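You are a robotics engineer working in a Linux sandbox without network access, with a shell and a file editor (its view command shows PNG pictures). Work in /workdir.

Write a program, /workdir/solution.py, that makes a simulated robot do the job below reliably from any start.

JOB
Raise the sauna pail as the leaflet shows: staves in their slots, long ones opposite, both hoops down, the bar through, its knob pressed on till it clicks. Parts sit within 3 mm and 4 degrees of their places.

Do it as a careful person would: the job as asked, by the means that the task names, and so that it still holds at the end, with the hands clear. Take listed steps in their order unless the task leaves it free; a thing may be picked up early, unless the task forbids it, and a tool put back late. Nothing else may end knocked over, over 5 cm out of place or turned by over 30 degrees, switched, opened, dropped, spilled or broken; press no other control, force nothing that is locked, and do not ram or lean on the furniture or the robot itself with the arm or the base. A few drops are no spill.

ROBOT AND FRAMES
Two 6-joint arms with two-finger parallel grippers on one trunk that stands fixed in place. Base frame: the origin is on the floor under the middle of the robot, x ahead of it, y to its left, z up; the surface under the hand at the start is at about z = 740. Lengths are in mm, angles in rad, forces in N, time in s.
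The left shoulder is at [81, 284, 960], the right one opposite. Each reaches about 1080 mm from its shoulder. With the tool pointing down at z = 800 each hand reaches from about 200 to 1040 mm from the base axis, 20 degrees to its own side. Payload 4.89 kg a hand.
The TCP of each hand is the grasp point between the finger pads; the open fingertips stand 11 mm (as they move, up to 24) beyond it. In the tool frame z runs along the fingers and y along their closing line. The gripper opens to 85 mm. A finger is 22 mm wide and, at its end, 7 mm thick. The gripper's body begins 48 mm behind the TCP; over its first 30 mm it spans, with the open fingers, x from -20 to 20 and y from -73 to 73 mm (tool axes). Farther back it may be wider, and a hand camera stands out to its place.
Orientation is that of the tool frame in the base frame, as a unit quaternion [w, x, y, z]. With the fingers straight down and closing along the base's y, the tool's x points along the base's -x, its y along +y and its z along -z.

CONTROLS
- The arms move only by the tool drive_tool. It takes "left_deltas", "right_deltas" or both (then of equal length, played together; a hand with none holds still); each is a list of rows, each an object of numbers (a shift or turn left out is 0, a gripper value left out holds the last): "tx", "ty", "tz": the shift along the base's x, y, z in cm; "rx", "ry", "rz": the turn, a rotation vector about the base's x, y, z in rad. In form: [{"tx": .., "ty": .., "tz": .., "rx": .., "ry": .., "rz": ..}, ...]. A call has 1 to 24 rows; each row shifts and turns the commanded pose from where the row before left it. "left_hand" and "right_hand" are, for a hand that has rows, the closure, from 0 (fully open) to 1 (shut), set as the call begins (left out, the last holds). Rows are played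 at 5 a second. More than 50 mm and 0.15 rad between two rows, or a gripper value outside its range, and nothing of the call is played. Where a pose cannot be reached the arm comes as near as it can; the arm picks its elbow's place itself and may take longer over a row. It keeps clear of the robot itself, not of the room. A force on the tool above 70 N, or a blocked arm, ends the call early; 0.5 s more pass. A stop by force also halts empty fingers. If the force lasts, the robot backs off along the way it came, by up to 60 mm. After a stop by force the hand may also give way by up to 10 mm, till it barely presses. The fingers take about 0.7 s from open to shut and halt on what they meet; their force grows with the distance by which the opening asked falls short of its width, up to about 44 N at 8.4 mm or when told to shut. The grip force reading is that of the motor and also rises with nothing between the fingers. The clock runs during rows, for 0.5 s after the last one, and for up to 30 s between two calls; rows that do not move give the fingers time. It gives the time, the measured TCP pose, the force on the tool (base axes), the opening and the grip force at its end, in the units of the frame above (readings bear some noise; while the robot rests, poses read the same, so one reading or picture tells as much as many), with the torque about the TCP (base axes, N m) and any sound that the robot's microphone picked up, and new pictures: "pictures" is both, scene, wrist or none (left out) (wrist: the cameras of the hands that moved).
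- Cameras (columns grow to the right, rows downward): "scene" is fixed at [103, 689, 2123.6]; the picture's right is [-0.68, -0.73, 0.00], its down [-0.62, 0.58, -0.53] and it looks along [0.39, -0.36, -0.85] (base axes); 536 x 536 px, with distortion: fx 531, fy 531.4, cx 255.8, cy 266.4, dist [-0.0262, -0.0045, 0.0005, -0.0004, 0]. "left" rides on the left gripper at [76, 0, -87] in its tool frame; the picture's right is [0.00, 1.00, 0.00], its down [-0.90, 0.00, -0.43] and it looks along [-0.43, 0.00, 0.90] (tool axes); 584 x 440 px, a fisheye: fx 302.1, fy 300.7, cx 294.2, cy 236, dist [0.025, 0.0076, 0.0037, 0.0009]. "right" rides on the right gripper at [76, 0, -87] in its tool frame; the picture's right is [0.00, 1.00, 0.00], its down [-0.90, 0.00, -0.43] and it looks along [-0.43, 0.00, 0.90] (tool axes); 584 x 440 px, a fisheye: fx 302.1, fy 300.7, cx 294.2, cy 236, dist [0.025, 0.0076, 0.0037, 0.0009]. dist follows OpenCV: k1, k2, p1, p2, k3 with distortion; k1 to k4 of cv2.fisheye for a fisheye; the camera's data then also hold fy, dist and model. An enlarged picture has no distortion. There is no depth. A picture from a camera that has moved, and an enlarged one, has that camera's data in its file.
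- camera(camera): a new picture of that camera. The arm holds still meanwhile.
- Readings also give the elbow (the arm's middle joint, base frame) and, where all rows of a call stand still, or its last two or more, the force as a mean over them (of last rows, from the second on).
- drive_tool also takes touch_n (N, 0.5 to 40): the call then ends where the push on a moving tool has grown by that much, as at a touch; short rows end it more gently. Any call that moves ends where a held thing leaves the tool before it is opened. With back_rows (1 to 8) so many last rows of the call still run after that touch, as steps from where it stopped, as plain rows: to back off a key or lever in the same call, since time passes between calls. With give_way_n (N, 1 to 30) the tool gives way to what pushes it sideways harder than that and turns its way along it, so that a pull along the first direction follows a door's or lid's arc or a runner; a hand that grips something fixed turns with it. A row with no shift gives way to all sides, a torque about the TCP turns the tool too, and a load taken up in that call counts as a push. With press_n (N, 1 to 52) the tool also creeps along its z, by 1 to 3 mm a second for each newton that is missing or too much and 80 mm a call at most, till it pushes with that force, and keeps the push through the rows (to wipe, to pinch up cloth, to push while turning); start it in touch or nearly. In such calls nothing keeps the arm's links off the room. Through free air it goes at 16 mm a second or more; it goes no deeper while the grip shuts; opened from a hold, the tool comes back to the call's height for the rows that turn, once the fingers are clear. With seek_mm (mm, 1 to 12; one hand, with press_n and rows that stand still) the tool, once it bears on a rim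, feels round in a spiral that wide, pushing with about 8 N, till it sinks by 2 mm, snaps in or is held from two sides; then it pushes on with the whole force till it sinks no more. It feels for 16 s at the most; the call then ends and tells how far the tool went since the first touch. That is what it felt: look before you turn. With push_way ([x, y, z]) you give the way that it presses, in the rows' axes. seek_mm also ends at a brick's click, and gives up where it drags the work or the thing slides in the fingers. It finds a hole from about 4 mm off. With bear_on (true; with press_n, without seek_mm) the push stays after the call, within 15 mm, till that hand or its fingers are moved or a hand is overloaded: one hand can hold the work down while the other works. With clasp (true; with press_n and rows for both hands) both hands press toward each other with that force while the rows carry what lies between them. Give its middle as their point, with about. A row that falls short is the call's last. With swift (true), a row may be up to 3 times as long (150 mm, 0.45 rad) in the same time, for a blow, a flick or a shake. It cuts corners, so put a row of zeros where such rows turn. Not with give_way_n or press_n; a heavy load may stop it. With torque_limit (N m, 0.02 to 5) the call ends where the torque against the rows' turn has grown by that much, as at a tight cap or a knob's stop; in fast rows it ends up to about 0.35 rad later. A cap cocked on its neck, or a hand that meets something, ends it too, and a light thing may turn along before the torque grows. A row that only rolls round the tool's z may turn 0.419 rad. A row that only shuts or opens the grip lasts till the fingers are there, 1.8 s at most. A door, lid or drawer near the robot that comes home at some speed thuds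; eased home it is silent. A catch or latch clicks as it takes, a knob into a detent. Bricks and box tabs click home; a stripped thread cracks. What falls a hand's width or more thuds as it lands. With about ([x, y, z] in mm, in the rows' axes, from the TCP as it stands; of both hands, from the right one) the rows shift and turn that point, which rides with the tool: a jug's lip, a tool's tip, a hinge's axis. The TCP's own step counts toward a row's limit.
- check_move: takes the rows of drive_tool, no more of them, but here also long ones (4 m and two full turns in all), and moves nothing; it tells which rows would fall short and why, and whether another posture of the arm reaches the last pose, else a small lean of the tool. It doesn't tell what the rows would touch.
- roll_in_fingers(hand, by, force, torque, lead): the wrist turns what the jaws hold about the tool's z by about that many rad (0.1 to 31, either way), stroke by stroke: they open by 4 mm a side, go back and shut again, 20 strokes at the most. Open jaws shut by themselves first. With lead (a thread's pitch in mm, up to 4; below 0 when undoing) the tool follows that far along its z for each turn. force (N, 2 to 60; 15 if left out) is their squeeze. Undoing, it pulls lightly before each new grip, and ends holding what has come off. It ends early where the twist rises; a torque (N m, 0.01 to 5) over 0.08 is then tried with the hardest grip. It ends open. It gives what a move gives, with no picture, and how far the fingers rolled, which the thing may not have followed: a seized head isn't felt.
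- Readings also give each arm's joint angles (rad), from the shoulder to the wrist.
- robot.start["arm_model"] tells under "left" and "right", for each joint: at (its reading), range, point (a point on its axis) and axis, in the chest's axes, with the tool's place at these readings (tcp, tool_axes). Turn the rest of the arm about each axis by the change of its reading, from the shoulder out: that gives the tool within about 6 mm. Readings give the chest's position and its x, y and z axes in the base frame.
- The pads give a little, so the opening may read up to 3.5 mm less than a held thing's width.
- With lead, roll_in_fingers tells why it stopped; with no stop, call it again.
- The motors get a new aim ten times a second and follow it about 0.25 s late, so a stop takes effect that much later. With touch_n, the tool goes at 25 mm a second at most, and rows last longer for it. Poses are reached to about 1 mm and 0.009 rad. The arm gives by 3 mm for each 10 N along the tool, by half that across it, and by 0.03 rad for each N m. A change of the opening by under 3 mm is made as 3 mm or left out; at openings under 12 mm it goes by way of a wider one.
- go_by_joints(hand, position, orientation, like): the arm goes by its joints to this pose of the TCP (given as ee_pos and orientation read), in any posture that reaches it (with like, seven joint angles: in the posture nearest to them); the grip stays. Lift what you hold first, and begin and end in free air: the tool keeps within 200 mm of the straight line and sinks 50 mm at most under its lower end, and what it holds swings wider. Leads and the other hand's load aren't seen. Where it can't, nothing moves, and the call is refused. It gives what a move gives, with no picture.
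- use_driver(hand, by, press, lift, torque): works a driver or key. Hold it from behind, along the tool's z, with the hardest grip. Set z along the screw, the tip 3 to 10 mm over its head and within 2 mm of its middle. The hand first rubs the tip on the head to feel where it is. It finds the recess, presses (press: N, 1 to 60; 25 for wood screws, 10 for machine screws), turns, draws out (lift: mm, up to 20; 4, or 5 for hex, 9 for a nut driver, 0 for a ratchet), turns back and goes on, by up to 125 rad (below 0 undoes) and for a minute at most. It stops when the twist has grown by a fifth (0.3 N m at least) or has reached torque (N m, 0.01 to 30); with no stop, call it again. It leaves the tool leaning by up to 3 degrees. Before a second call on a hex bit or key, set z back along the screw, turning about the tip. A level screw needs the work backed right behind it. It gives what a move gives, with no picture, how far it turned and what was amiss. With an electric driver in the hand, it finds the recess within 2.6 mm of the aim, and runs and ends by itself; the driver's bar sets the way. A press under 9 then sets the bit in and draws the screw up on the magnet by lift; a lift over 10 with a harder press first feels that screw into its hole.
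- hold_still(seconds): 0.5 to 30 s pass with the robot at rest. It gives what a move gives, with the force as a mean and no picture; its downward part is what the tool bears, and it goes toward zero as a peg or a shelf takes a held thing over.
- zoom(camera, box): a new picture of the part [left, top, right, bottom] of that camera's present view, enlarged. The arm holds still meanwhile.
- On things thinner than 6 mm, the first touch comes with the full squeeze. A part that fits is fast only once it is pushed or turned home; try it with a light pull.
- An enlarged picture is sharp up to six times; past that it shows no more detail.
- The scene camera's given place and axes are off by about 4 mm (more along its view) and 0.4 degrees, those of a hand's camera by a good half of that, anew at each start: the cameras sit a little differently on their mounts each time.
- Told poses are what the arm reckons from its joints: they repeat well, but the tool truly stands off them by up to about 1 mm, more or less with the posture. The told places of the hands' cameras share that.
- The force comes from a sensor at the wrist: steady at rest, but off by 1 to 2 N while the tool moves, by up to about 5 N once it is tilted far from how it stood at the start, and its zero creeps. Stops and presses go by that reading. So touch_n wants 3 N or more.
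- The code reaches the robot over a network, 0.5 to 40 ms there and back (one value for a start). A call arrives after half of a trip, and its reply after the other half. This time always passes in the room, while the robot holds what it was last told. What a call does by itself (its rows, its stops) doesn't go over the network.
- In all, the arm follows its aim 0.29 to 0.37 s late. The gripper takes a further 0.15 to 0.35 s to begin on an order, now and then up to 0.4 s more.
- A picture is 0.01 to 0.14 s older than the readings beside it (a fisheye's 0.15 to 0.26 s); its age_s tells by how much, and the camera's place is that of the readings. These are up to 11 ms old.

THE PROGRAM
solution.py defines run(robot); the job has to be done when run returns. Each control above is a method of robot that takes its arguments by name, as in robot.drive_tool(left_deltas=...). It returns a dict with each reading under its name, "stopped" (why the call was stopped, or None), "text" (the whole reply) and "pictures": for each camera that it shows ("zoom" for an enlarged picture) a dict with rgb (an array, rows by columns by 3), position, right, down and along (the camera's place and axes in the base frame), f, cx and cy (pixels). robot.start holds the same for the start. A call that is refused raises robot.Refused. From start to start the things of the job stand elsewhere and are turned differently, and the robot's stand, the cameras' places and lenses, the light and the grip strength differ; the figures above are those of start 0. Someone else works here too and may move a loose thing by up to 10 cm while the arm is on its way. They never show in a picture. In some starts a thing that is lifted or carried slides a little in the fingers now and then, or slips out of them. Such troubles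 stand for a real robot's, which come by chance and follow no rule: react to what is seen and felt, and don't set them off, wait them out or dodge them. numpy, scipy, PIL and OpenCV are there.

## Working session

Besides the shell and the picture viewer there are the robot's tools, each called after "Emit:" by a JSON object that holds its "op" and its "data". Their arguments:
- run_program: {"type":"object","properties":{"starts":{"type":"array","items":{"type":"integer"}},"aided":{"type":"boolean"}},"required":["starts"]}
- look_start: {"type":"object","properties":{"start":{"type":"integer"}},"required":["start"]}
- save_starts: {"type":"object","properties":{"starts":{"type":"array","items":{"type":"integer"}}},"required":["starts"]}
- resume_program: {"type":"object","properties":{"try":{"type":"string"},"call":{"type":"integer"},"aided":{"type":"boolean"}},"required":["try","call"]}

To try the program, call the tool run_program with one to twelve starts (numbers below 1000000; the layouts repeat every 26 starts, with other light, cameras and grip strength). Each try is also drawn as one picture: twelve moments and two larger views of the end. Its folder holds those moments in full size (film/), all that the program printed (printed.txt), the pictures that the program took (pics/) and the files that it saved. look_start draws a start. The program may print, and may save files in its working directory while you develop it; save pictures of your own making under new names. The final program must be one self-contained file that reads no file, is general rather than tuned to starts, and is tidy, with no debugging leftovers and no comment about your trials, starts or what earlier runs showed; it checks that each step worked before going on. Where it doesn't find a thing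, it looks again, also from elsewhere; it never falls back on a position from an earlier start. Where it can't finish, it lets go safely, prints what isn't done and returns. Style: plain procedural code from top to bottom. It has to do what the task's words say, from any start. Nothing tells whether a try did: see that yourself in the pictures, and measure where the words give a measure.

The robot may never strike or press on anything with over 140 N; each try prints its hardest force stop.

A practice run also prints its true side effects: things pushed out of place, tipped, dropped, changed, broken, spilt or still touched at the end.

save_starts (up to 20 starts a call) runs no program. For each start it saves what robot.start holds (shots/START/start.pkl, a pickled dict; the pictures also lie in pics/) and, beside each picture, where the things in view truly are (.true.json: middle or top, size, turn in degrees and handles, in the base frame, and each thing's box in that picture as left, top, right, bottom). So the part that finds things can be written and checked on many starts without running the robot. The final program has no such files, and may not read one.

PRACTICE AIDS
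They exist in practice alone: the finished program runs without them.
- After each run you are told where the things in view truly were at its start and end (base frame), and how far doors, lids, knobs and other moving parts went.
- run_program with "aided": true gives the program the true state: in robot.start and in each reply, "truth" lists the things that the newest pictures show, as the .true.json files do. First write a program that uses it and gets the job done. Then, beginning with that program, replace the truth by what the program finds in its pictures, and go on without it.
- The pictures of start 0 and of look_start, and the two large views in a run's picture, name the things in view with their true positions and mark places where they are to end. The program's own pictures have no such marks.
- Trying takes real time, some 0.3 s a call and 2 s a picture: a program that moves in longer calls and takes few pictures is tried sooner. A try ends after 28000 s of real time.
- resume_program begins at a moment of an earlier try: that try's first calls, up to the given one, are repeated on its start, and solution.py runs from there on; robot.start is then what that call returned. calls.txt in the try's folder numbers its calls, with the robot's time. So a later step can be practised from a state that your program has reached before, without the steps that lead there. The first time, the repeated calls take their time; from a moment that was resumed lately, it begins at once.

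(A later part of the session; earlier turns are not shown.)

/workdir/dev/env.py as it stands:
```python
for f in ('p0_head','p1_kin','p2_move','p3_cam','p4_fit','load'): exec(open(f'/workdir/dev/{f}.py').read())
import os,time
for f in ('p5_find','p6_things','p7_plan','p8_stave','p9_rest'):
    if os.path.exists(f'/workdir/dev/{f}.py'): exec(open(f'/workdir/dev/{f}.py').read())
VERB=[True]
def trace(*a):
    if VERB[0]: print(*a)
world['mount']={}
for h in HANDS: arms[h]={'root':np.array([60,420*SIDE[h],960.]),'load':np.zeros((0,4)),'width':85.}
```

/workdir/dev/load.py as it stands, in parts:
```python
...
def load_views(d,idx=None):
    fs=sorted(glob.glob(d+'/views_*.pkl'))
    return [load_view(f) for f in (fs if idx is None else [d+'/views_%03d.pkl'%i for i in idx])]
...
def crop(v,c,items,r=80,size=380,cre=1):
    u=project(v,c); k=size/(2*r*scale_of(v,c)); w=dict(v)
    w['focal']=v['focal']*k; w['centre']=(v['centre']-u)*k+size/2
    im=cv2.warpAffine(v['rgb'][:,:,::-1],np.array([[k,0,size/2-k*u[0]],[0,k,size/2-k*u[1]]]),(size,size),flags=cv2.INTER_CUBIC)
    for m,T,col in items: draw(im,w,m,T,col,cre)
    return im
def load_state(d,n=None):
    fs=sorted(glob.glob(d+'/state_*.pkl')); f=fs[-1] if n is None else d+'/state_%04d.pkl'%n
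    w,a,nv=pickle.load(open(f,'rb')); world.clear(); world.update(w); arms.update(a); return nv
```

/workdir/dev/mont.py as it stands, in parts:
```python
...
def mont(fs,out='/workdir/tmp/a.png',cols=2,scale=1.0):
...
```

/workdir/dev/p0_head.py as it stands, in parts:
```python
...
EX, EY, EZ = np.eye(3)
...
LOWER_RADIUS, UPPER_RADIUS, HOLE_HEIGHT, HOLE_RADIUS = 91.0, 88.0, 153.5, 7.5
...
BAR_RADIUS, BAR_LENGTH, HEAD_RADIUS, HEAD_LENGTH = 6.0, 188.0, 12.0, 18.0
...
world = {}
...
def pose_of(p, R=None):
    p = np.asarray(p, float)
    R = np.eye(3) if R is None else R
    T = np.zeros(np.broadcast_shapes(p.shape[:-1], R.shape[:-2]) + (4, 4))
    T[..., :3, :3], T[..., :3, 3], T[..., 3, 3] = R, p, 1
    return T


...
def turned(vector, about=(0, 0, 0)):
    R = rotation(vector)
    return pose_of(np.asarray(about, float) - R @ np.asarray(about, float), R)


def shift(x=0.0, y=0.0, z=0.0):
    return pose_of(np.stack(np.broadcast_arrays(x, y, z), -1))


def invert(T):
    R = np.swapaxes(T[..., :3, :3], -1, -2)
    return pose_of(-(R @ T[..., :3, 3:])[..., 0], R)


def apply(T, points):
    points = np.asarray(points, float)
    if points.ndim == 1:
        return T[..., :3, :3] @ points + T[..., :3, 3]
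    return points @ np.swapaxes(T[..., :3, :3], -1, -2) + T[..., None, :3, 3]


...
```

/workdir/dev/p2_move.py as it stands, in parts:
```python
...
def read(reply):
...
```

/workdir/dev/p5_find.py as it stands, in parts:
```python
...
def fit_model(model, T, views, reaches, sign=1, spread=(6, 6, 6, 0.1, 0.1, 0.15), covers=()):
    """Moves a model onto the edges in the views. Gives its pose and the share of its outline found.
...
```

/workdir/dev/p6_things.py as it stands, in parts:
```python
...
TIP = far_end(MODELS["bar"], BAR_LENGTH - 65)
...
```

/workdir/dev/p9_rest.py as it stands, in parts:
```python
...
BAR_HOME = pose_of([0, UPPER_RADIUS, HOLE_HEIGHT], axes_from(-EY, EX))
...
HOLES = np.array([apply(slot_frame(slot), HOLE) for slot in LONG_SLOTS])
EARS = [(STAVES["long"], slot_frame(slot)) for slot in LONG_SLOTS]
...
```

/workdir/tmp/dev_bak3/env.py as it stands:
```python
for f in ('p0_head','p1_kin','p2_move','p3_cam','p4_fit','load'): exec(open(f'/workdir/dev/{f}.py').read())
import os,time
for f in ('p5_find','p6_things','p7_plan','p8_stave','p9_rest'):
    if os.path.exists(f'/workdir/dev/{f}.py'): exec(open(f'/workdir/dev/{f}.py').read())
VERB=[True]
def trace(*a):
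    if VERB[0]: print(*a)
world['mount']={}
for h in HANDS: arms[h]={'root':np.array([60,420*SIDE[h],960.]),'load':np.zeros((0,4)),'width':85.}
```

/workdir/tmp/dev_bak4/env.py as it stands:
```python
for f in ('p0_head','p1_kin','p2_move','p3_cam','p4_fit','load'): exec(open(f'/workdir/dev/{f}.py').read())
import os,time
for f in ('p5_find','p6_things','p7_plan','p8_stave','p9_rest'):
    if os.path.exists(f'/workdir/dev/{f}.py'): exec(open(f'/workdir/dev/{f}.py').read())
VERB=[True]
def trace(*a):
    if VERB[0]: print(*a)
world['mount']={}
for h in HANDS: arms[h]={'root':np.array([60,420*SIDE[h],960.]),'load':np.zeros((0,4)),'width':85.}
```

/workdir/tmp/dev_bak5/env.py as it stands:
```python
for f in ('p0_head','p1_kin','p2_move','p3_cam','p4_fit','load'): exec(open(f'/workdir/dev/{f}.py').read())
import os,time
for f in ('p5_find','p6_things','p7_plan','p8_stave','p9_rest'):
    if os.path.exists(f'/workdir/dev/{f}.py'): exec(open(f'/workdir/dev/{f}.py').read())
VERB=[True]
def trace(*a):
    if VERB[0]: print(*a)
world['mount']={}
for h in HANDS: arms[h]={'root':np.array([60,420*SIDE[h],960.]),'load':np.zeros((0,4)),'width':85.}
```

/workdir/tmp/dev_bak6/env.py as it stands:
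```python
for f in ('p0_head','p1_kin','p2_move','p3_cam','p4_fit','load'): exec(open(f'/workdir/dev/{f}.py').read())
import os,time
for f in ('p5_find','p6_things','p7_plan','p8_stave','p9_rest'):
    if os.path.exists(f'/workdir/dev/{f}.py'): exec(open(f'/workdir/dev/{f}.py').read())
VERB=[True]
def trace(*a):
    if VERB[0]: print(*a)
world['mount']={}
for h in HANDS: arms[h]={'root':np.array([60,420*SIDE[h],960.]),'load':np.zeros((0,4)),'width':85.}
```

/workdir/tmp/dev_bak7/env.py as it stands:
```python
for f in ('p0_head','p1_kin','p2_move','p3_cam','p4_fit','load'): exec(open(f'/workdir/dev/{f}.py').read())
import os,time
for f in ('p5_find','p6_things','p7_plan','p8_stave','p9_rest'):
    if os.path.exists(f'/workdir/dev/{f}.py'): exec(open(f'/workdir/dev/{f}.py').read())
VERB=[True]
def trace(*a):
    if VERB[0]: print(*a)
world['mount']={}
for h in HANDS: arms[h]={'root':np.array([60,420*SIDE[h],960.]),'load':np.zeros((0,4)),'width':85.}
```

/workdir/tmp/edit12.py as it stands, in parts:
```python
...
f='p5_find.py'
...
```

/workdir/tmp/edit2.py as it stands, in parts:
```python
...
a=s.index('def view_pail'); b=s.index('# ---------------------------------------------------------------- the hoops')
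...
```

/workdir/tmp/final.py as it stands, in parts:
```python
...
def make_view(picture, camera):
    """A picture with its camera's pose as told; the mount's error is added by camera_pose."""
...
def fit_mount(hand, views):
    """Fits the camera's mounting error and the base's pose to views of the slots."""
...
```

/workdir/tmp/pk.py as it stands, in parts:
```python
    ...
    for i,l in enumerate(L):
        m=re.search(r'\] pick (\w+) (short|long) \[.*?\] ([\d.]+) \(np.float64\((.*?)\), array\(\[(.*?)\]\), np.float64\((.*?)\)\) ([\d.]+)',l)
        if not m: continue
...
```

View /workdir/tmp/a.png

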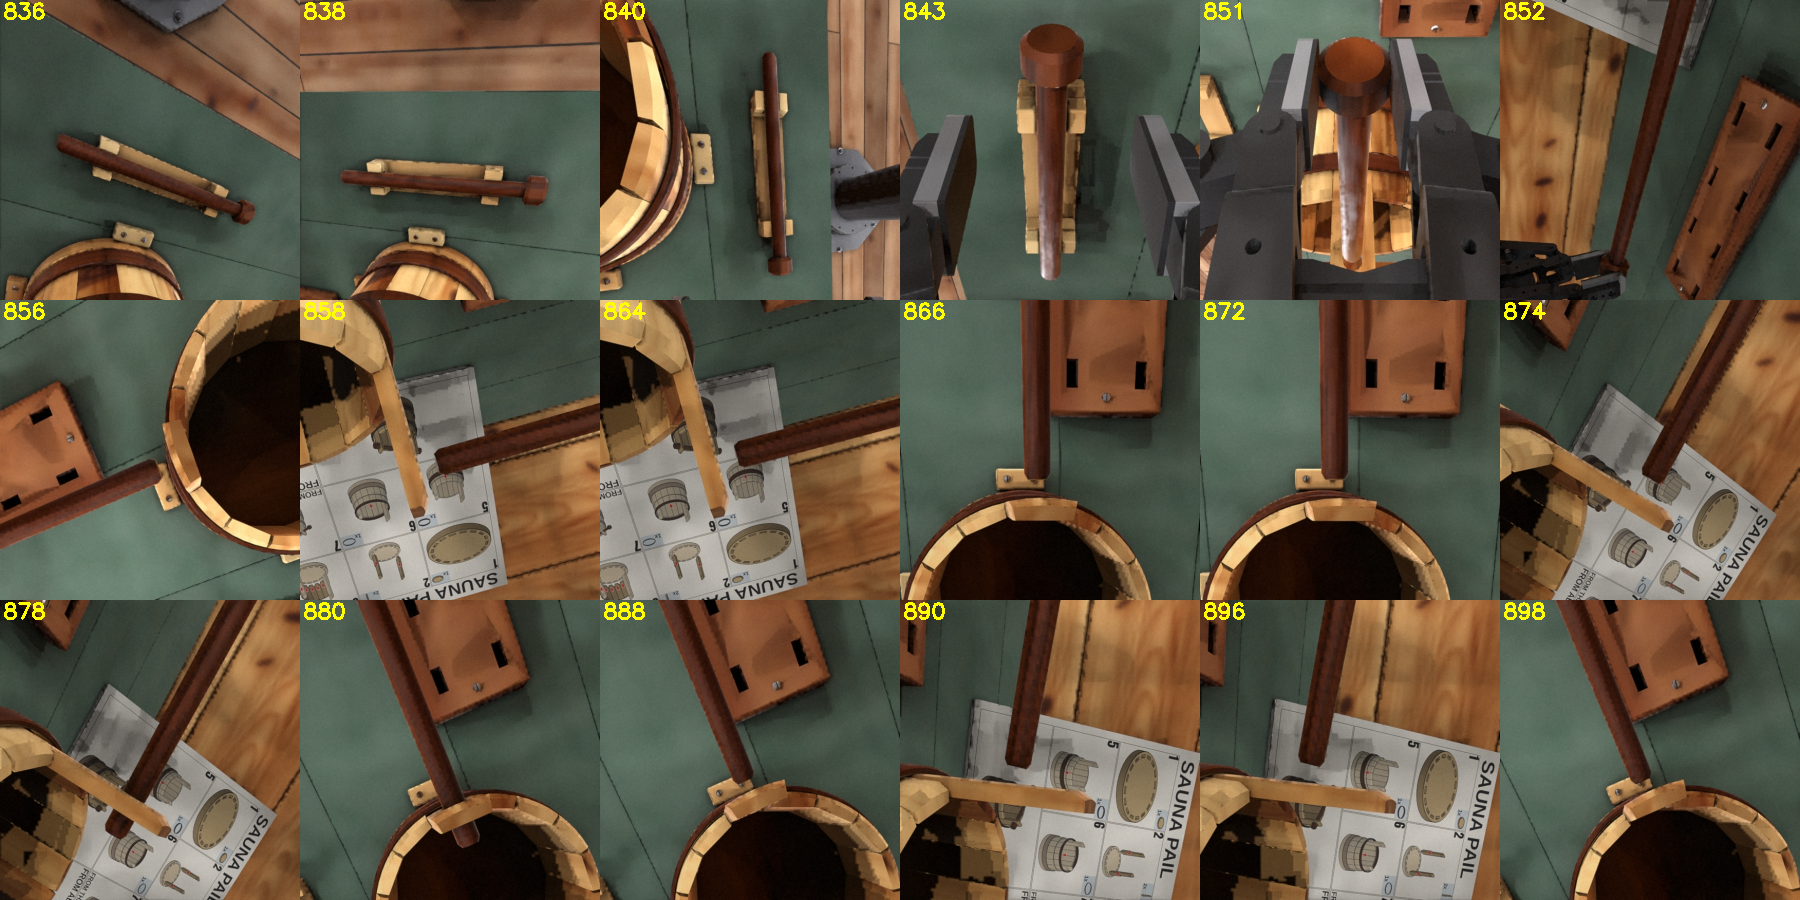

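```bash
cd /workdir && cat dev/load.py; sed -n 75,116p dev/p3_cam.py; sed -n 1,56p dev/p4_fit.py; sed -n 1,60p dev/p6_things.py; grep -n "def dark_wood" -A12 dev/p*.py; grep -n "def visible_edges" -A28 dev/p5_find.py; head -40 runs/028_start92/calls.txt | tr '\n' ';'
```

```text
import glob, pickle, json, sys
sys.path.insert(0,'/workdir/dev')
from mont import mont
np.set_printoptions(precision=2, suppress=True, linewidth=220)
def load_view(f):
    v=pickle.load(open(f,'rb')); v['rgb']=cv2.imdecode(v['rgb'],1); 
    if 'hidden' in v:
        a=dict(arms); arms.update({h:dict(arms[h],**v['arms'][h]) for h in HANDS}); v['arms at']=arm_depths(v); arms.update(a)
    else: v['arms at']=cv2.imdecode(v['arms at'],0)
    v['hidden']=(v['arms at']<255).astype(np.uint8); return v
def load_views(d,idx=None):
    fs=sorted(glob.glob(d+'/views_*.pkl'))
    return [load_view(f) for f in (fs if idx is None else [d+'/views_%03d.pkl'%i for i in idx])]
def truth(s):
    T={}
    for c in ('scene','left','right'):
        for t in json.load(open(f'/workdir/shots/{s%26}/pics/000_{c}.true.json'))['things']: T[tuple(t['centre'])]=t
    return list(T.values())
def shown(v,mask=True):
    im=v['rgb'][:,:,::-1].copy()
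    if mask: cv2.drawContours(im,cv2.findContours(v['hidden'],cv2.RETR_LIST,cv2.CHAIN_APPROX_SIMPLE)[0],-1,(255,0,255),1)
    return im
SV=[0,1,2,4,7,9,14,15,19,23]
def load_run(s,calib=True):
    d=f'/workdir/runs/010_start{s}'; w,tags=pickle.load(open(d+'/world.pkl','rb')); V=load_views(d)
    world.clear(); world.update(w); world['mount']={}
    if calib and os.path.exists(d+'/calib.pkl'): world.update(pickle.load(open(d+'/calib.pkl','rb')))
    return V,tags
def ortho(V,low,high,z,step,T=None,best=False):
    P=level_grid(low,high,z,step)
    if T is not None: P=apply(T,P.reshape(-1,3)).reshape(P.shape)
    acc=np.zeros(P.shape,np.float32); W=np.zeros(P.shape[:2],np.float32)
    for v in V:
        uv=project(v,P); c=camera_pose(v); ok=in_picture(v,uv)&(sample(v['hidden'],uv)==0)&((P-c[:3,3])@c[:3,2]>30)
        w=ok*(unit(c[:3,3]-P)[...,2]**(200 if best else 4)+1e-30)
        acc+=w[...,None]*sample(v['rgb'],uv); W+=w
    return (acc/(W[...,None]+1e-37))[::-1,::-1,::-1].astype(np.uint8).copy()
def ticks(im,low,high,step,every=20):
    for x in range(int(np.ceil(low[0]/every))*every,int(high[0]),every):
        r=im.shape[0]-1-int(round((x-low[0])/step)); cv2.putText(im,str(x),(0,r+4),0,.35,(255,255,255))
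        for y in range(int(np.ceil(low[1]/every))*every,int(high[1]),every):
            c=im.shape[1]-1-int(round((y-low[1])/step)); cv2.circle(im,(c,r),1,(255,255,0),-1); cv2.putText(im,str(y),(c-10,10),0,.35,(255,255,255))
    return im
def draw(im,v,model,T,col,cre=0):
    p,t,w,rim=visible_edges(model,T,camera_pose(v)[:3,3],cre)
    for a,b in zip(project(v,p-2*t),project(v,p+2*t)): cv2.line(im,tuple(np.clip(a*16,-1e5,1e5).astype(int)),tuple(np.clip(b*16,-1e5,1e5).astype(int)),col,1,cv2.LINE_AA,4)
def tiles(V,tags):
    G={}
    for v,g in zip(V,tags):
        if g[0]=='survey': G.setdefault(g[1:3],(g[3],[]))[1].append(v)
    return list(G.values())
def crop(v,c,items,r=80,size=380,cre=1):
    u=project(v,c); k=size/(2*r*scale_of(v,c)); w=dict(v)
    w['focal']=v['focal']*k; w['centre']=(v['centre']-u)*k+size/2
    im=cv2.warpAffine(v['rgb'][:,:,::-1],np.array([[k,0,size/2-k*u[0]],[0,k,size/2-k*u[1]]]),(size,size),flags=cv2.INTER_CUBIC)
    for m,T,col in items: draw(im,w,m,T,col,cre)
    return im
def load_state(d,n=None):
    fs=sorted(glob.glob(d+'/state_*.pkl')); f=fs[-1] if n is None else d+'/state_%04d.pkl'%n
    w,a,nv=pickle.load(open(f,'rb')); world.clear(); world.update(w); arms.update(a); return nv


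def take_view(robot, hand, points=None):
    """A picture of the hand's camera, enlarged to the points if there are any."""
    if points is None:
        view = make_view(robot.camera(camera=hand)["pictures"][hand], hand)
    else:
        lens = arms[hand]["lens"]
        uv = to_pixels(lens, apply(invert(arms[hand]["pose"] @ CAMERA), points))
        size = np.array(lens["rgb"].shape[1::-1])
        low = np.clip(uv.min(0) - 3, 0, size - 40)
        high = np.clip(uv.max(0) + 3, low + 39, size)
        view = make_view(robot.zoom(camera=hand, box=[int(v) for v in (*low, *high)])["pictures"]["zoom"], hand)
    view["arms at"] = arm_depths(view)
    trace_view(view)  #DEV
    return view


def around(centre, radius):
    """Points on a level circle, to enlarge a picture to."""
    return centre + radius * heading(np.linspace(0, 2 * np.pi, 8, endpoint=False))


def look_pose(hand, target, eye, start=None, other_q=None):
    """A tool pose that has the camera near eye and the target in view, clear of the open fingers."""
    start = posture(hand) if start is None else start
    nearer = unit((arms[hand]["root"] - eye) * [1, 1, 0])
    spin, above, back = grid(np.arange(16) * np.pi / 8, [0.2, 0.34, 0.48], [0, 35, 70, 110, 160, 220, 300])
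    eyes = eye + back[:, None] * nearer
    sight = apply(pose_of(0 * EX, CAMERA[:3, :3]), np.stack([0 * above, -np.sin(above), np.cos(above)], -1))
    R = axes_from(target - eyes, EX) @ rotation(spin[:, None] * EZ) @ np.swapaxes(axes_from(sight, EY), 1, 2)
    T = pose_of(eyes - R @ CAMERA[:3, 3], R)
    q = inverse(hand, T)
    cost = np.where(within_limits(q), joint_cost(q, start) + back / 30 + 2 * np.abs(above - 0.34), np.inf)
    boxes = obstacles()
    for k in np.argsort(cost)[:80]:
        if (np.isfinite(cost[k]) and room_gap(hand, q[k], boxes, OPEN)[0] > 15
                and (other_q is None or arm_gap(hand, q[k], other_q).min() > 55)):
            return T[k]
    return None


# ---------------------------------------------------------------- fitting edges to pictures
def edge_hits(view, points, tangents, reach, sign=0):
    """Looks across model edges, up to reach pixels, for the picture's edges.

    Gives the pixels found, the edges' normals and a weight for each. A sign up to 1 favours edges that
    get redder towards their normal, as light wood does; one down to -1 those that get less green, as dark wood does.
    """
    uv = project(view, points)
    along = unit(project(view, points + 0.5 * tangents) - uv)
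    normal = np.stack([-along[:, 1], along[:, 0]], -1)
    spacing = max(1.0, reach / 14)
    offsets = spacing * np.arange(-int(reach / spacing) - 2, int(reach / spacing) + 3)
    spots = (uv[:, None, None] + offsets[None, :, None, None] * normal[:, None, None]
             + np.array([-3, -1, 1, 3])[None, None, :, None] * along[:, None, None])
    colours = sample(view["rgb"], spots).astype(np.float32).mean(2)
    change = (colours[:, 2:] - colours[:, :-2]) / (colours[:, 2:] + colours[:, :-2] + 60).mean(2, keepdims=True)
    sign = np.reshape(sign, (-1, 1))
    strength = length(change) * (1 - 0.85 * np.abs(sign) * np.where(sign > 0, change[..., 0] < 0, change[..., 1] > 0))
    middle, offsets = strength[:, 1:-1], offsets[2:-2]
    peak = (middle >= strength[:, :-2]) & (middle >= strength[:, 2:]) & (middle > 0.02)
    merit = peak * np.sqrt(np.clip(middle, 0, 0.25)) * np.exp(-0.5 * (offsets / (0.7 * reach)) ** 2)
    best, rows = merit.argmax(1), np.arange(len(uv))
    before, top, after = (strength[rows, best + k] for k in range(3))
    found = uv + normal * (offsets[best] + spacing * np.clip(
        0.5 * (after - before) / np.maximum(2 * top - before - after, 1e-6), -0.5, 0.5))[:, None]
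    usable = (merit[rows, best] > 0) & in_sight(view, points, found, 4)
    return found, normal, usable * np.clip(top / 0.1, 0, 1)


def solve(misses, weights, start, spread, tolerance, rounds=3):
    """Robust least squares; spread tells how far each value is expected to lie from zero."""
    x, size = start.copy(), np.minimum(spread, 1.0) * 1e-3
    for k in range(rounds):
        miss = misses(x)
        if k == 0:
            slopes = np.stack([(misses(x + step) - miss) / step.sum() for step in np.diag(size)], -1)
        w = weights / (1 + (miss / tolerance) ** 2) ** 2
        x += np.linalg.solve(slopes.T @ (w[:, None] * slopes) + np.diag(spread ** -2.0),
                             -slopes.T @ (w * miss) - x / spread ** 2)
    return x


def nudge(x):
    """The pose change of three shifts and a rotation vector."""
    return pose_of(x[:3], rotation(x[3:6]))


def scale_of(view, point):
    """Pixels for each mm at a point."""
    d = apply(invert(camera_pose(view)), point)
    return view["focal"][0] / max(length(d) if view["model"] == "fisheye" else d[2], 20)


def outline(corners, spacing, closed=True):
    """Points and tangents along the sides of a polygon."""
    corners = np.array(corners, float)
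# ---------------------------------------------------------------- finding the other things
EDGE_DATA = ("points", "tangents", "normals", "shares")


def round_corners(profile):
    return np.concatenate([radius * heading(np.arange(16) * np.pi / 8) + z * EZ for radius, z in profile])


def rims(circles, count):
    """A model of circular edges, each given by radius, height and the ways its wall and its flat face look."""
    out = heading(np.arange(count) * 2 * np.pi / count)
    points = np.concatenate([radius * out + z * EZ for radius, z, _, _ in circles])
    normals = np.concatenate([np.stack([wall * out, 0 * out + flat * EZ], 1) for _, _, wall, flat in circles])
    return {"planes": [], "corners": points, "points": points, "normals": normals, "shares": np.ones(len(points)),
            "tangents": np.tile(np.cross(EZ, out), (len(circles), 1))}


def hoop_model(inner, outer, height):
    return rims([(inner, 0, -1, -1), (inner, height, -1, 1), (outer, 0, 1, -1), (outer, height, 1, 1)], 72)


def slot_model():
    points, tangents = slot_edges([np.eye(4)])
    return {"planes": [], "corners": points, "points": points, "tangents": tangents,
            "shares": np.full(len(points), 2.0), "normals": np.stack([np.cross(EZ, tangents), 0 * tangents + EZ], 1)}


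def bar_model():
    shaft = [(BAR_RADIUS, 0), (BAR_RADIUS, BAR_LENGTH - 2), (BAR_RADIUS - 2, BAR_LENGTH)]
    head = [(HEAD_RADIUS - 3, 0), (HEAD_RADIUS, -3), (HEAD_RADIUS, 3 - HEAD_LENGTH), (HEAD_RADIUS - 3, -HEAD_LENGTH)]
    return solid([round_corners(shaft), round_corners(head)], 5.0)


def knob_model():
    body = round_corners([(KNOB_RADIUS, 0), (KNOB_RADIUS, KNOB_LENGTH - 3), (KNOB_RADIUS - 3, KNOB_LENGTH)])
    return joined([(solid([body], 3.0), np.eye(4)), (rims([(MOUTH_RADIUS, 0, -1, -1)], 16), np.eye(4))])


def far_end(model, z):
    """The model with only its edges beyond z, and turning about its origin when it is fitted."""
    return {**model, **{key: model[key][model["points"][:, 2] > z] for key in EDGE_DATA}, "pivot": np.zeros(3)}


MODELS = {"bar": bar_model(), "knob": knob_model(), **{name: hoop_model(*size) for name, size in HOOP_SIZES.items()}}
PARTS = {**STAVES, **MODELS}
TIP = far_end(MODELS["bar"], BAR_LENGTH - 65)
BORE = rims([(HOLE_RADIUS, -7, -1, -1), (HOLE_RADIUS, 3.8, -1, 1)], 16), pose_of(HOLE_HEIGHT * EZ, axes_from(EX, EY))
EAR = far_end(joined([(STAVES["long"], np.eye(4)), BORE]), HOLE_HEIGHT - 25)
SLOT = slot_model()
STANDING = {kind: far_end(STAVES[kind], 4) for kind in STAVES}
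WALL_PROFILE = [(LOWER_RADIUS - 1.5, 0), (LOWER_RADIUS - 1.5, STEP), (UPPER_RADIUS - 3, TOP["short"])]
WALL = solid([round_corners(WALL_PROFILE)], 50.0)
MAP_STEP = 2.0


def middle_of(kind):
    corners = PARTS[kind]["corners"]
    return (corners.min(0) + corners.max(0)) / 2


dev/p6_things.py:67:def dark_wood(rgb):
dev/p6_things.py-68-    red, green = rgb[..., 0].astype(np.float32), rgb[..., 1]
dev/p6_things.py-69-    return np.clip((red - 1.15 * green - 2) / 12, 0, 1) * np.clip((185 - red) / 30, 0, 1) * (green < 0.6 * red + 6)
dev/p6_things.py-70-
dev/p6_things.py-71-
dev/p6_things.py-72-def light_wood(rgb):
dev/p6_things.py-73-    return np.clip((wood_tint(rgb) - 0.2) / 0.1, 0, 1) * np.clip((rgb[..., 0] - np.float32(150)) / 25, 0, 1)
dev/p6_things.py-74-
dev/p6_things.py-75-
dev/p6_things.py-76-def bench_top(rgb):
dev/p6_things.py-77-    return np.clip((rgb[..., 1] - np.float32(1.02) * np.maximum(rgb[..., 0], rgb[..., 2] * np.float32(0.95))) / 3, 0, 1)
dev/p6_things.py-78-
dev/p6_things.py-79-
66:def visible_edges(model, T, eye, creases=0.0):
67-    """Points, tangents and weights of the edges seen from eye, and which are on the outline.
68-
69-    The tangents run so that the body lies towards the normals that edge_hits gives.
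70-    """
71-    sight = unit(apply(invert(T), eye) - model["points"])
72-    facing = (model["normals"] * sight[:, None]).sum(2)
73-    rim = facing.min(1) <= 0
74-    sharp = (facing.min(1) > 0.2) & ((model["normals"][:, 0] * model["normals"][:, 1]).sum(1) < 0.9)
75-    k = np.flatnonzero((facing.max(1) > 0) & (rim | (sharp & (creases > 0))))
76-    outward = unit(model["normals"][k].sum(1))
77-    clear = ~blocked(model, model["points"][k] + 0.3 * outward, sight[k])
78-    k, outward = k[clear], outward[clear]
79-    tangents = model["tangents"][k]
80-    across = np.cross(sight[k], tangents)
81-    tangents = tangents * np.sign((across * outward).sum(1))[:, None]
82-    weights = model["shares"][k] * length(across) * np.where(rim[k], 1, creases)
83-    return apply(T, model["points"][k]), tangents @ T[:3, :3].T, weights, rim[k]
84-
85-
86-def fit_model(model, T, views, reaches, sign=1, spread=(6, 6, 6, 0.1, 0.1, 0.15), covers=()):
87-    """Moves a model onto the edges in the views. Gives its pose and the share of its outline found.
88-
89-    Edges are sought within each of the reaches in turn; covers are models with poses that may hide them.
90-    """
91-    pivot = pose_of(model.get("pivot", (model["corners"].min(0) + model["corners"].max(0)) / 2))
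92-    for reach in reaches:
93-        hits, unseen = [], 0.0
94-        for view in views:
1 2.1 s drive_tool;2 5.4 s drive_tool;3 5.4 s zoom;4 8.1 s drive_tool;5 8.1 s zoom;6 10.4 s drive_tool;7 10.4 s zoom;8 14.1 s drive_tool;9 14.1 s zoom;10 16.5 s drive_tool;11 16.5 s zoom;12 19.6 s drive_tool;13 19.6 s zoom;14 23.3 s drive_tool;15 26.6 s drive_tool;16 26.6 s zoom;17 29.3 s drive_tool;18 29.3 s zoom;19 31.6 s drive_tool;20 31.6 s zoom;21 35.2 s drive_tool;22 35.2 s zoom;23 37.7 s drive_tool;24 37.7 s zoom;25 40.8 s drive_tool;26 40.8 s zoom;27 43.9 s drive_tool;28 43.9 s zoom;29 44.0 s zoom;30 46.2 s drive_tool;31 46.3 s zoom;32 46.3 s zoom;33 48.3 s drive_tool;34 48.3 s zoom;35 48.3 s zoom;36 50.2 s drive_tool;37 50.2 s zoom;38 50.2 s zoom;39 52.9 s drive_tool;40 52.9 s zoom;
```

```bash
cd /workdir && cat > tmp/tb_env.py <<'E'
exec(open('/workdir/dev/env.py').read())
def pic_views(d):
    fs=sorted(glob.glob(d+'/pics/*zoom.png'),key=lambda f:int(os.path.basename(f).split('_')[0]))
    return fs
def pv(f,cam):
    j=json.load(open(f[:-3]+'json')); j['rgb']=cv2.imread(f)[:,:,::-1].copy(); v=make_view(j,cam); v['arms at']=np.full(v['rgb'].shape[:2],255,np.uint8); v['n']=int(os.path.basename(f).split('_')[0]); return v
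def setup(d,base):
    fs=pic_views(d); world['base']=pose_of(base); world['bases']={}
    VERB[0]=False
    for h,ff in (('left',fs[:6]),('right',fs[6:12])):
        V=[pv(f,h) for f in ff]
        for _ in range(2): world['bases'][h]=fit_mount(h,V)
    VERB[0]=True
    return fs
def pailv(d,n,h='right'):
    v=pv(d+'/pics/%03d_zoom.png'%n,h); v['told']=invert(world['bases'][h])@v['told']; return v
E
cat > tmp/tb1.py <<'E'
exec(open('/workdir/tmp/tb_env.py').read())
d='/workdir/runs/028_start92'; fs=setup(d,[710,-1.5,764]); print(world['bases'])
ims=[]
for pair,y in (((856,858),14),((864,866),14),((872,874),14),((878,880),-24),((888,890),14),((896,898),14),((904,906),14)):
    V=[pailv(d,n) for n in pair]
    guess=BAR_HOME@shift(z=UPPER_RADIUS-BAR_LENGTH-HOLES[0,1]-y); spread=(1.5,1.5,2,0.03,0.03,0.001)
    fits=[fit_model(TIP, guess @ turned(sag * guess[0, :3]), V, (4, 2.5, 1.5, 1.0), -0.7, spread, EARS) for sag in 0.025*np.arange(-3,6)]
    print(pair,[(round(g,2),*(apply(T,BAR_LENGTH*EZ)-HOLES[0]).round(1).tolist()) for T,g in fits])
    T,g=max(fits,key=lambda f:f[1])
    ims+=[crop(v,HOLES[0]+20*EY,[(TIP,T,(0,255,255))],60,300) for v in V]
mont(ims,'tmp/a.png',6,1.0)
E
python3 tmp/tb1.py 2>&1 | sed 's/np.float64//g'
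```

```text
{'left': array([[  1.  ,   0.  ,   0.  , 710.06],
       [ -0.  ,   1.  ,   0.  ,  -0.64],
       [ -0.  ,  -0.  ,   1.  , 764.15],
       [  0.  ,   0.  ,   0.  ,   1.  ]]), 'right': array([[  1.  ,   0.  ,   0.  , 710.14],
       [ -0.  ,   1.  ,   0.  ,  -0.65],
       [ -0.  ,  -0.  ,   1.  , 763.83],
       [  0.  ,   0.  ,   0.  ,   1.  ]])}
(856, 858) [((0.61), -2.8, 12.5, 16.3), ((0.59), -1.7, 13.0, 7.3), ((0.7), -2.0, 13.3, 3.6), ((0.67), -2.1, 13.2, 3.0), ((0.54), 0.9, 13.7, -7.3), ((0.53), 0.9, 13.7, -7.4), ((0.6), -0.7, 13.3, -13.4), ((0.5), -0.2, 14.5, -19.2), ((0.51), 0.1, 14.6, -21.5)]
(864, 866) [((0.65), -3.6, 12.7, 15.7), ((0.71), -2.7, 13.2, 7.3), ((0.71), -2.7, 13.2, 6.9), ((0.77), -2.0, 14.0, -0.5), ((0.73), -2.0, 14.1, -2.7), ((0.51), -1.6, 14.1, -11.3), ((0.56), -1.5, 14.2, -13.7), ((0.53), -1.3, 14.4, -15.8), ((0.51), -0.9, 14.6, -21.0)]
(872, 874) [((0.64), -4.3, 13.7, 15.2), ((0.75), -3.8, 13.9, 6.0), ((0.75), -3.8, 13.8, 4.1), ((0.75), -3.8, 13.8, 3.4), ((0.68), -2.9, 13.9, -6.3), ((0.68), -2.9, 13.9, -6.6), ((0.58), -2.4, 14.1, -13.6), ((0.47), -2.2, 14.6, -16.6), ((0.51), -1.7, 14.7, -21.1)]
(878, 880) [((0.7), -3.5, -22.6, 18.2), ((0.54), -2.5, -23.7, 11.3), ((0.57), -1.7, -24.2, 3.8), ((0.65), -1.2, -24.5, -1.2), ((0.64), -1.3, -24.4, -0.9), ((0.45), 0.1, -25.8, -12.4), ((0.46), 0.2, -25.9, -14.8), ((0.46), 0.8, -26.4, -19.9), ((0.46), 1.0, -26.2, -20.4)]
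(888, 890) [((0.62), -3.1, 13.4, 15.8), ((0.76), -2.2, 13.6, 6.2), ((0.77), -2.1, 13.7, 6.0), ((0.65), -1.5, 13.9, -0.1), ((0.68), -1.3, 14.0, -2.4), ((0.64), -0.7, 14.2, -7.8), ((0.8), 0.2, 14.9, -17.2), ((0.76), 0.2, 14.9, -17.6), ((0.76), 0.2, 15.0, -18.0)]
(896, 898) [((0.59), -3.6, 13.8, 13.9), ((0.77), -2.9, 13.8, 6.7), ((0.77), -2.8, 13.7, 6.3), ((0.7), -2.7, 13.7, 5.0), ((0.74), -1.8, 14.1, -5.9), ((0.73), -1.7, 14.1, -6.0), ((0.62), -1.1, 14.4, -12.6), ((0.76), -0.3, 15.3, -21.2), ((0.77), -0.3, 15.3, -21.3)]
(904, 906) [((0.59), -3.9, 14.0, 14.6), ((0.76), -3.1, 14.2, 6.8), ((0.78), -3.0, 14.2, 6.3), ((0.78), -3.0, 14.0, 6.2), ((0.71), -1.7, 14.4, -5.8), ((0.71), -1.7, 14.4, -5.8), ((0.71), -1.3, 14.6, -10.9), ((0.64), -0.4, 15.3, -19.3), ((0.81), 0.2, 16.0, -26.6)]
```

View /workdir/tmp/a.png

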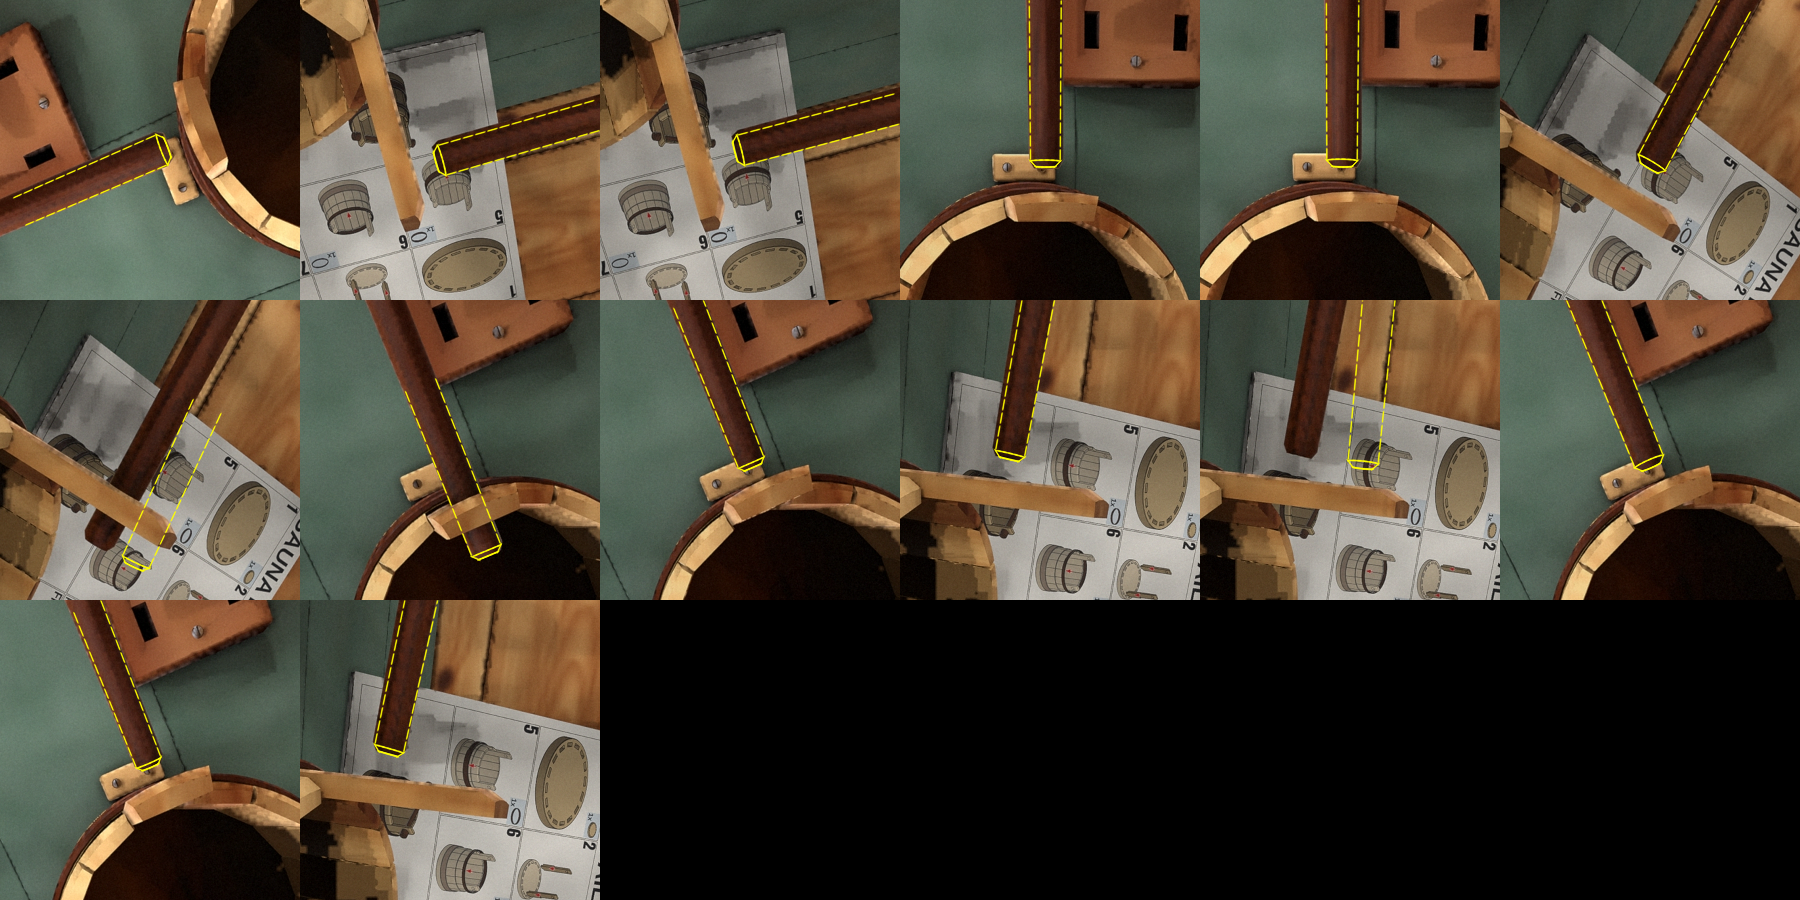

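```bash
cd /workdir && grep -n "dark_wood" dev/p*.py | cut -c1-190; grep -n "def find_thing" -B14 -A22 dev/p6_things.py; cat > tmp/tb2.py <<'E'
exec(open('/workdir/dev/env.py').read())
import re
VERB[0]=False
out=[]
for d in sorted(glob.glob('/workdir/runs/02[456]_start*')):
    L=open(d+'/log.txt').read().split('\n')
    sts=sorted(int(f[-8:-4]) for f in glob.glob(d+'/state_*.pkl'))
    for i,l in enumerate(L):
        m=re.search(r'tip views (\d+) ([\d.]+) \[([^\]]*)\]',l)
        if not m or 'ear' not in L[i+1]: continue
        k=int(re.search(r'ear (\d)',L[i+1]).group(1)); n=int(m.group(1)); off=np.array(m.group(3).split(),float)
        load_state(d,sts[-1]); V=load_views(d,[n,n+1])
        for v in V:
            v['told']=invert(world['bases']['right'])@v['told']; v.pop('hidden',None)
        out.append(dict(d=d,n=n,k=k,off=off,g=float(m.group(2)),mount=dict(world['mount']),bases=dict(world['bases'])))
pickle.dump(out,open('tmp/tips.pkl','wb')); print(len(out)); print([(o['d'][-11:],o['n'],o['g'],o['off']) for o in out if abs(o['off'][2])>6 or o['g']<0.58])
E
python3 tmp/tb2.py
```

```text
dev/p6_things.py:67:def dark_wood(rgb):
dev/p6_things.py:188:        found = matches(mosaic(views, dark_wood, points), points, ring, beside, [0], 2)
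dev/p6_things.py:194:        found = matches(mosaic(views, dark_wood, points), points, wanted, unwanted, np.arange(120) * np.pi / 60, 2)
dev/p6_things.py:199:        found += matches(mosaic(views, dark_wood, points), points, circle(4, 8, 10), circle(21, 25), [0], 5)
dev/p6_things.py:213:    dark = mosaic(views, dark_wood, points, 2) ** 2
dev/p9_rest.py:184:        fits.append((grade * (0.55 + 0.5 * band(dark_wood, T, height / 2)), T))
229-        for spread in (5, 4, 3, 2, 1):
230-            best = poses[scores(poses).argmax()] @ pose_of(middle_of(name))
231-            x = spread * chance.normal(0, [1, 1, 1, 0.012, 0.012, 0.012], (250, 6)) * (np.arange(250) > 0)[:, None]
232-            poses = best @ pose_of(x[:, :3], rotation(x[:, 3:])) @ pose_of(-middle_of(name))
233-        found.append((scores(poses).max(), poses[scores(poses).argmax()]))
234-    guesses = []
235-    for _, T in sorted(found, key=lambda guess: -guess[0]):
236-        if all(length((T - other)[:3, 3]) > 8 for other in guesses):
237-            guesses.append(T)
238-    if name == "bar":
239-        guesses = [T @ turned(angle * EX, middle_of(name)) for T in guesses for angle in (0, np.pi)]
240-    return guesses[:8]
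241-
242-
243:def find_thing(name, views, guesses):
244-    """Grade and pose of a hoop, the bar or the knob as the views show it near one of the guesses."""
245-    model, fits = MODELS[name], [(0.0, 0.0, None)]
246-    staves = world["staves"] + in_slots()
247-    spread = (6, 6, 6, 0.04, 0.04, 0.001) if name in HOOP_SIZES else (6, 6, 6, 0.15, 0.15, 0.001)
248-    for T in guesses:
249-        covers = [(STAVES[stave["kind"]], stave["pose"]) for stave in staves
250-                  if length((stave["pose"] - T)[:3, 3]) < (150 if name == "knob" else 300)]
251-        T, grade = fit_model(model, T, showing(views, apply(T, model["corners"])), (5, 3, 1.8, 1.2), 0, spread, covers)
252-        afloat = abs(apply(T, model["corners"])[:, 2].min() - TABLE) * (name != "bar")
253-        fits.append((grade - 0.01 * min(afloat, 12), grade, T))
254-    _, grade, T = max(fits, key=lambda fit: fit[0])
255-    trace("thing", name, round(grade, 2), None if T is None else (T[:3, 3], T[:3, 2]), np.sort([f[1] for f in fits])[::-1][:4], views[0].get("n"))  #DEV
256-    return grade, T
171
[('024_start56', 353, 0.6, array([ -2.65, -25.15,  13.37])), ('024_start56', 355, 0.8, array([  0.23,  14.77, -11.78])), ('024_start61', 260, 0.57, array([  0.45, -24.6 ,  -1.88])), ('025_start66', 241, 0.66, array([ -2.19, -23.33,  19.1 ])), ('025_start66', 243, 0.79, array([  1.57,  15.12, -18.23])), ('026_start78', 246, 0.77, array([ -1.16, -17.1 ,  15.93])), ('026_start78', 254, 0.74, array([ -2.15, -17.05,  16.35])), ('026_start78', 260, 0.73, array([ -2.88, -16.51,  15.61])), ('026_start81', 231, 0.67, array([-3.04, 12.25, 10.96])), ('026_start81', 233, 0.75, array([  0.3 ,  15.17, -11.85])), ('026_start81', 235, 0.73, array([ 0.05, 13.5 , 10.22])), ('026_start81', 237, 0.7, array([  0.36, -14.96,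 -12.2 ])), ('026_start81', 245, 0.71, array([ -2.44, -17.  ,  17.03]))]
```

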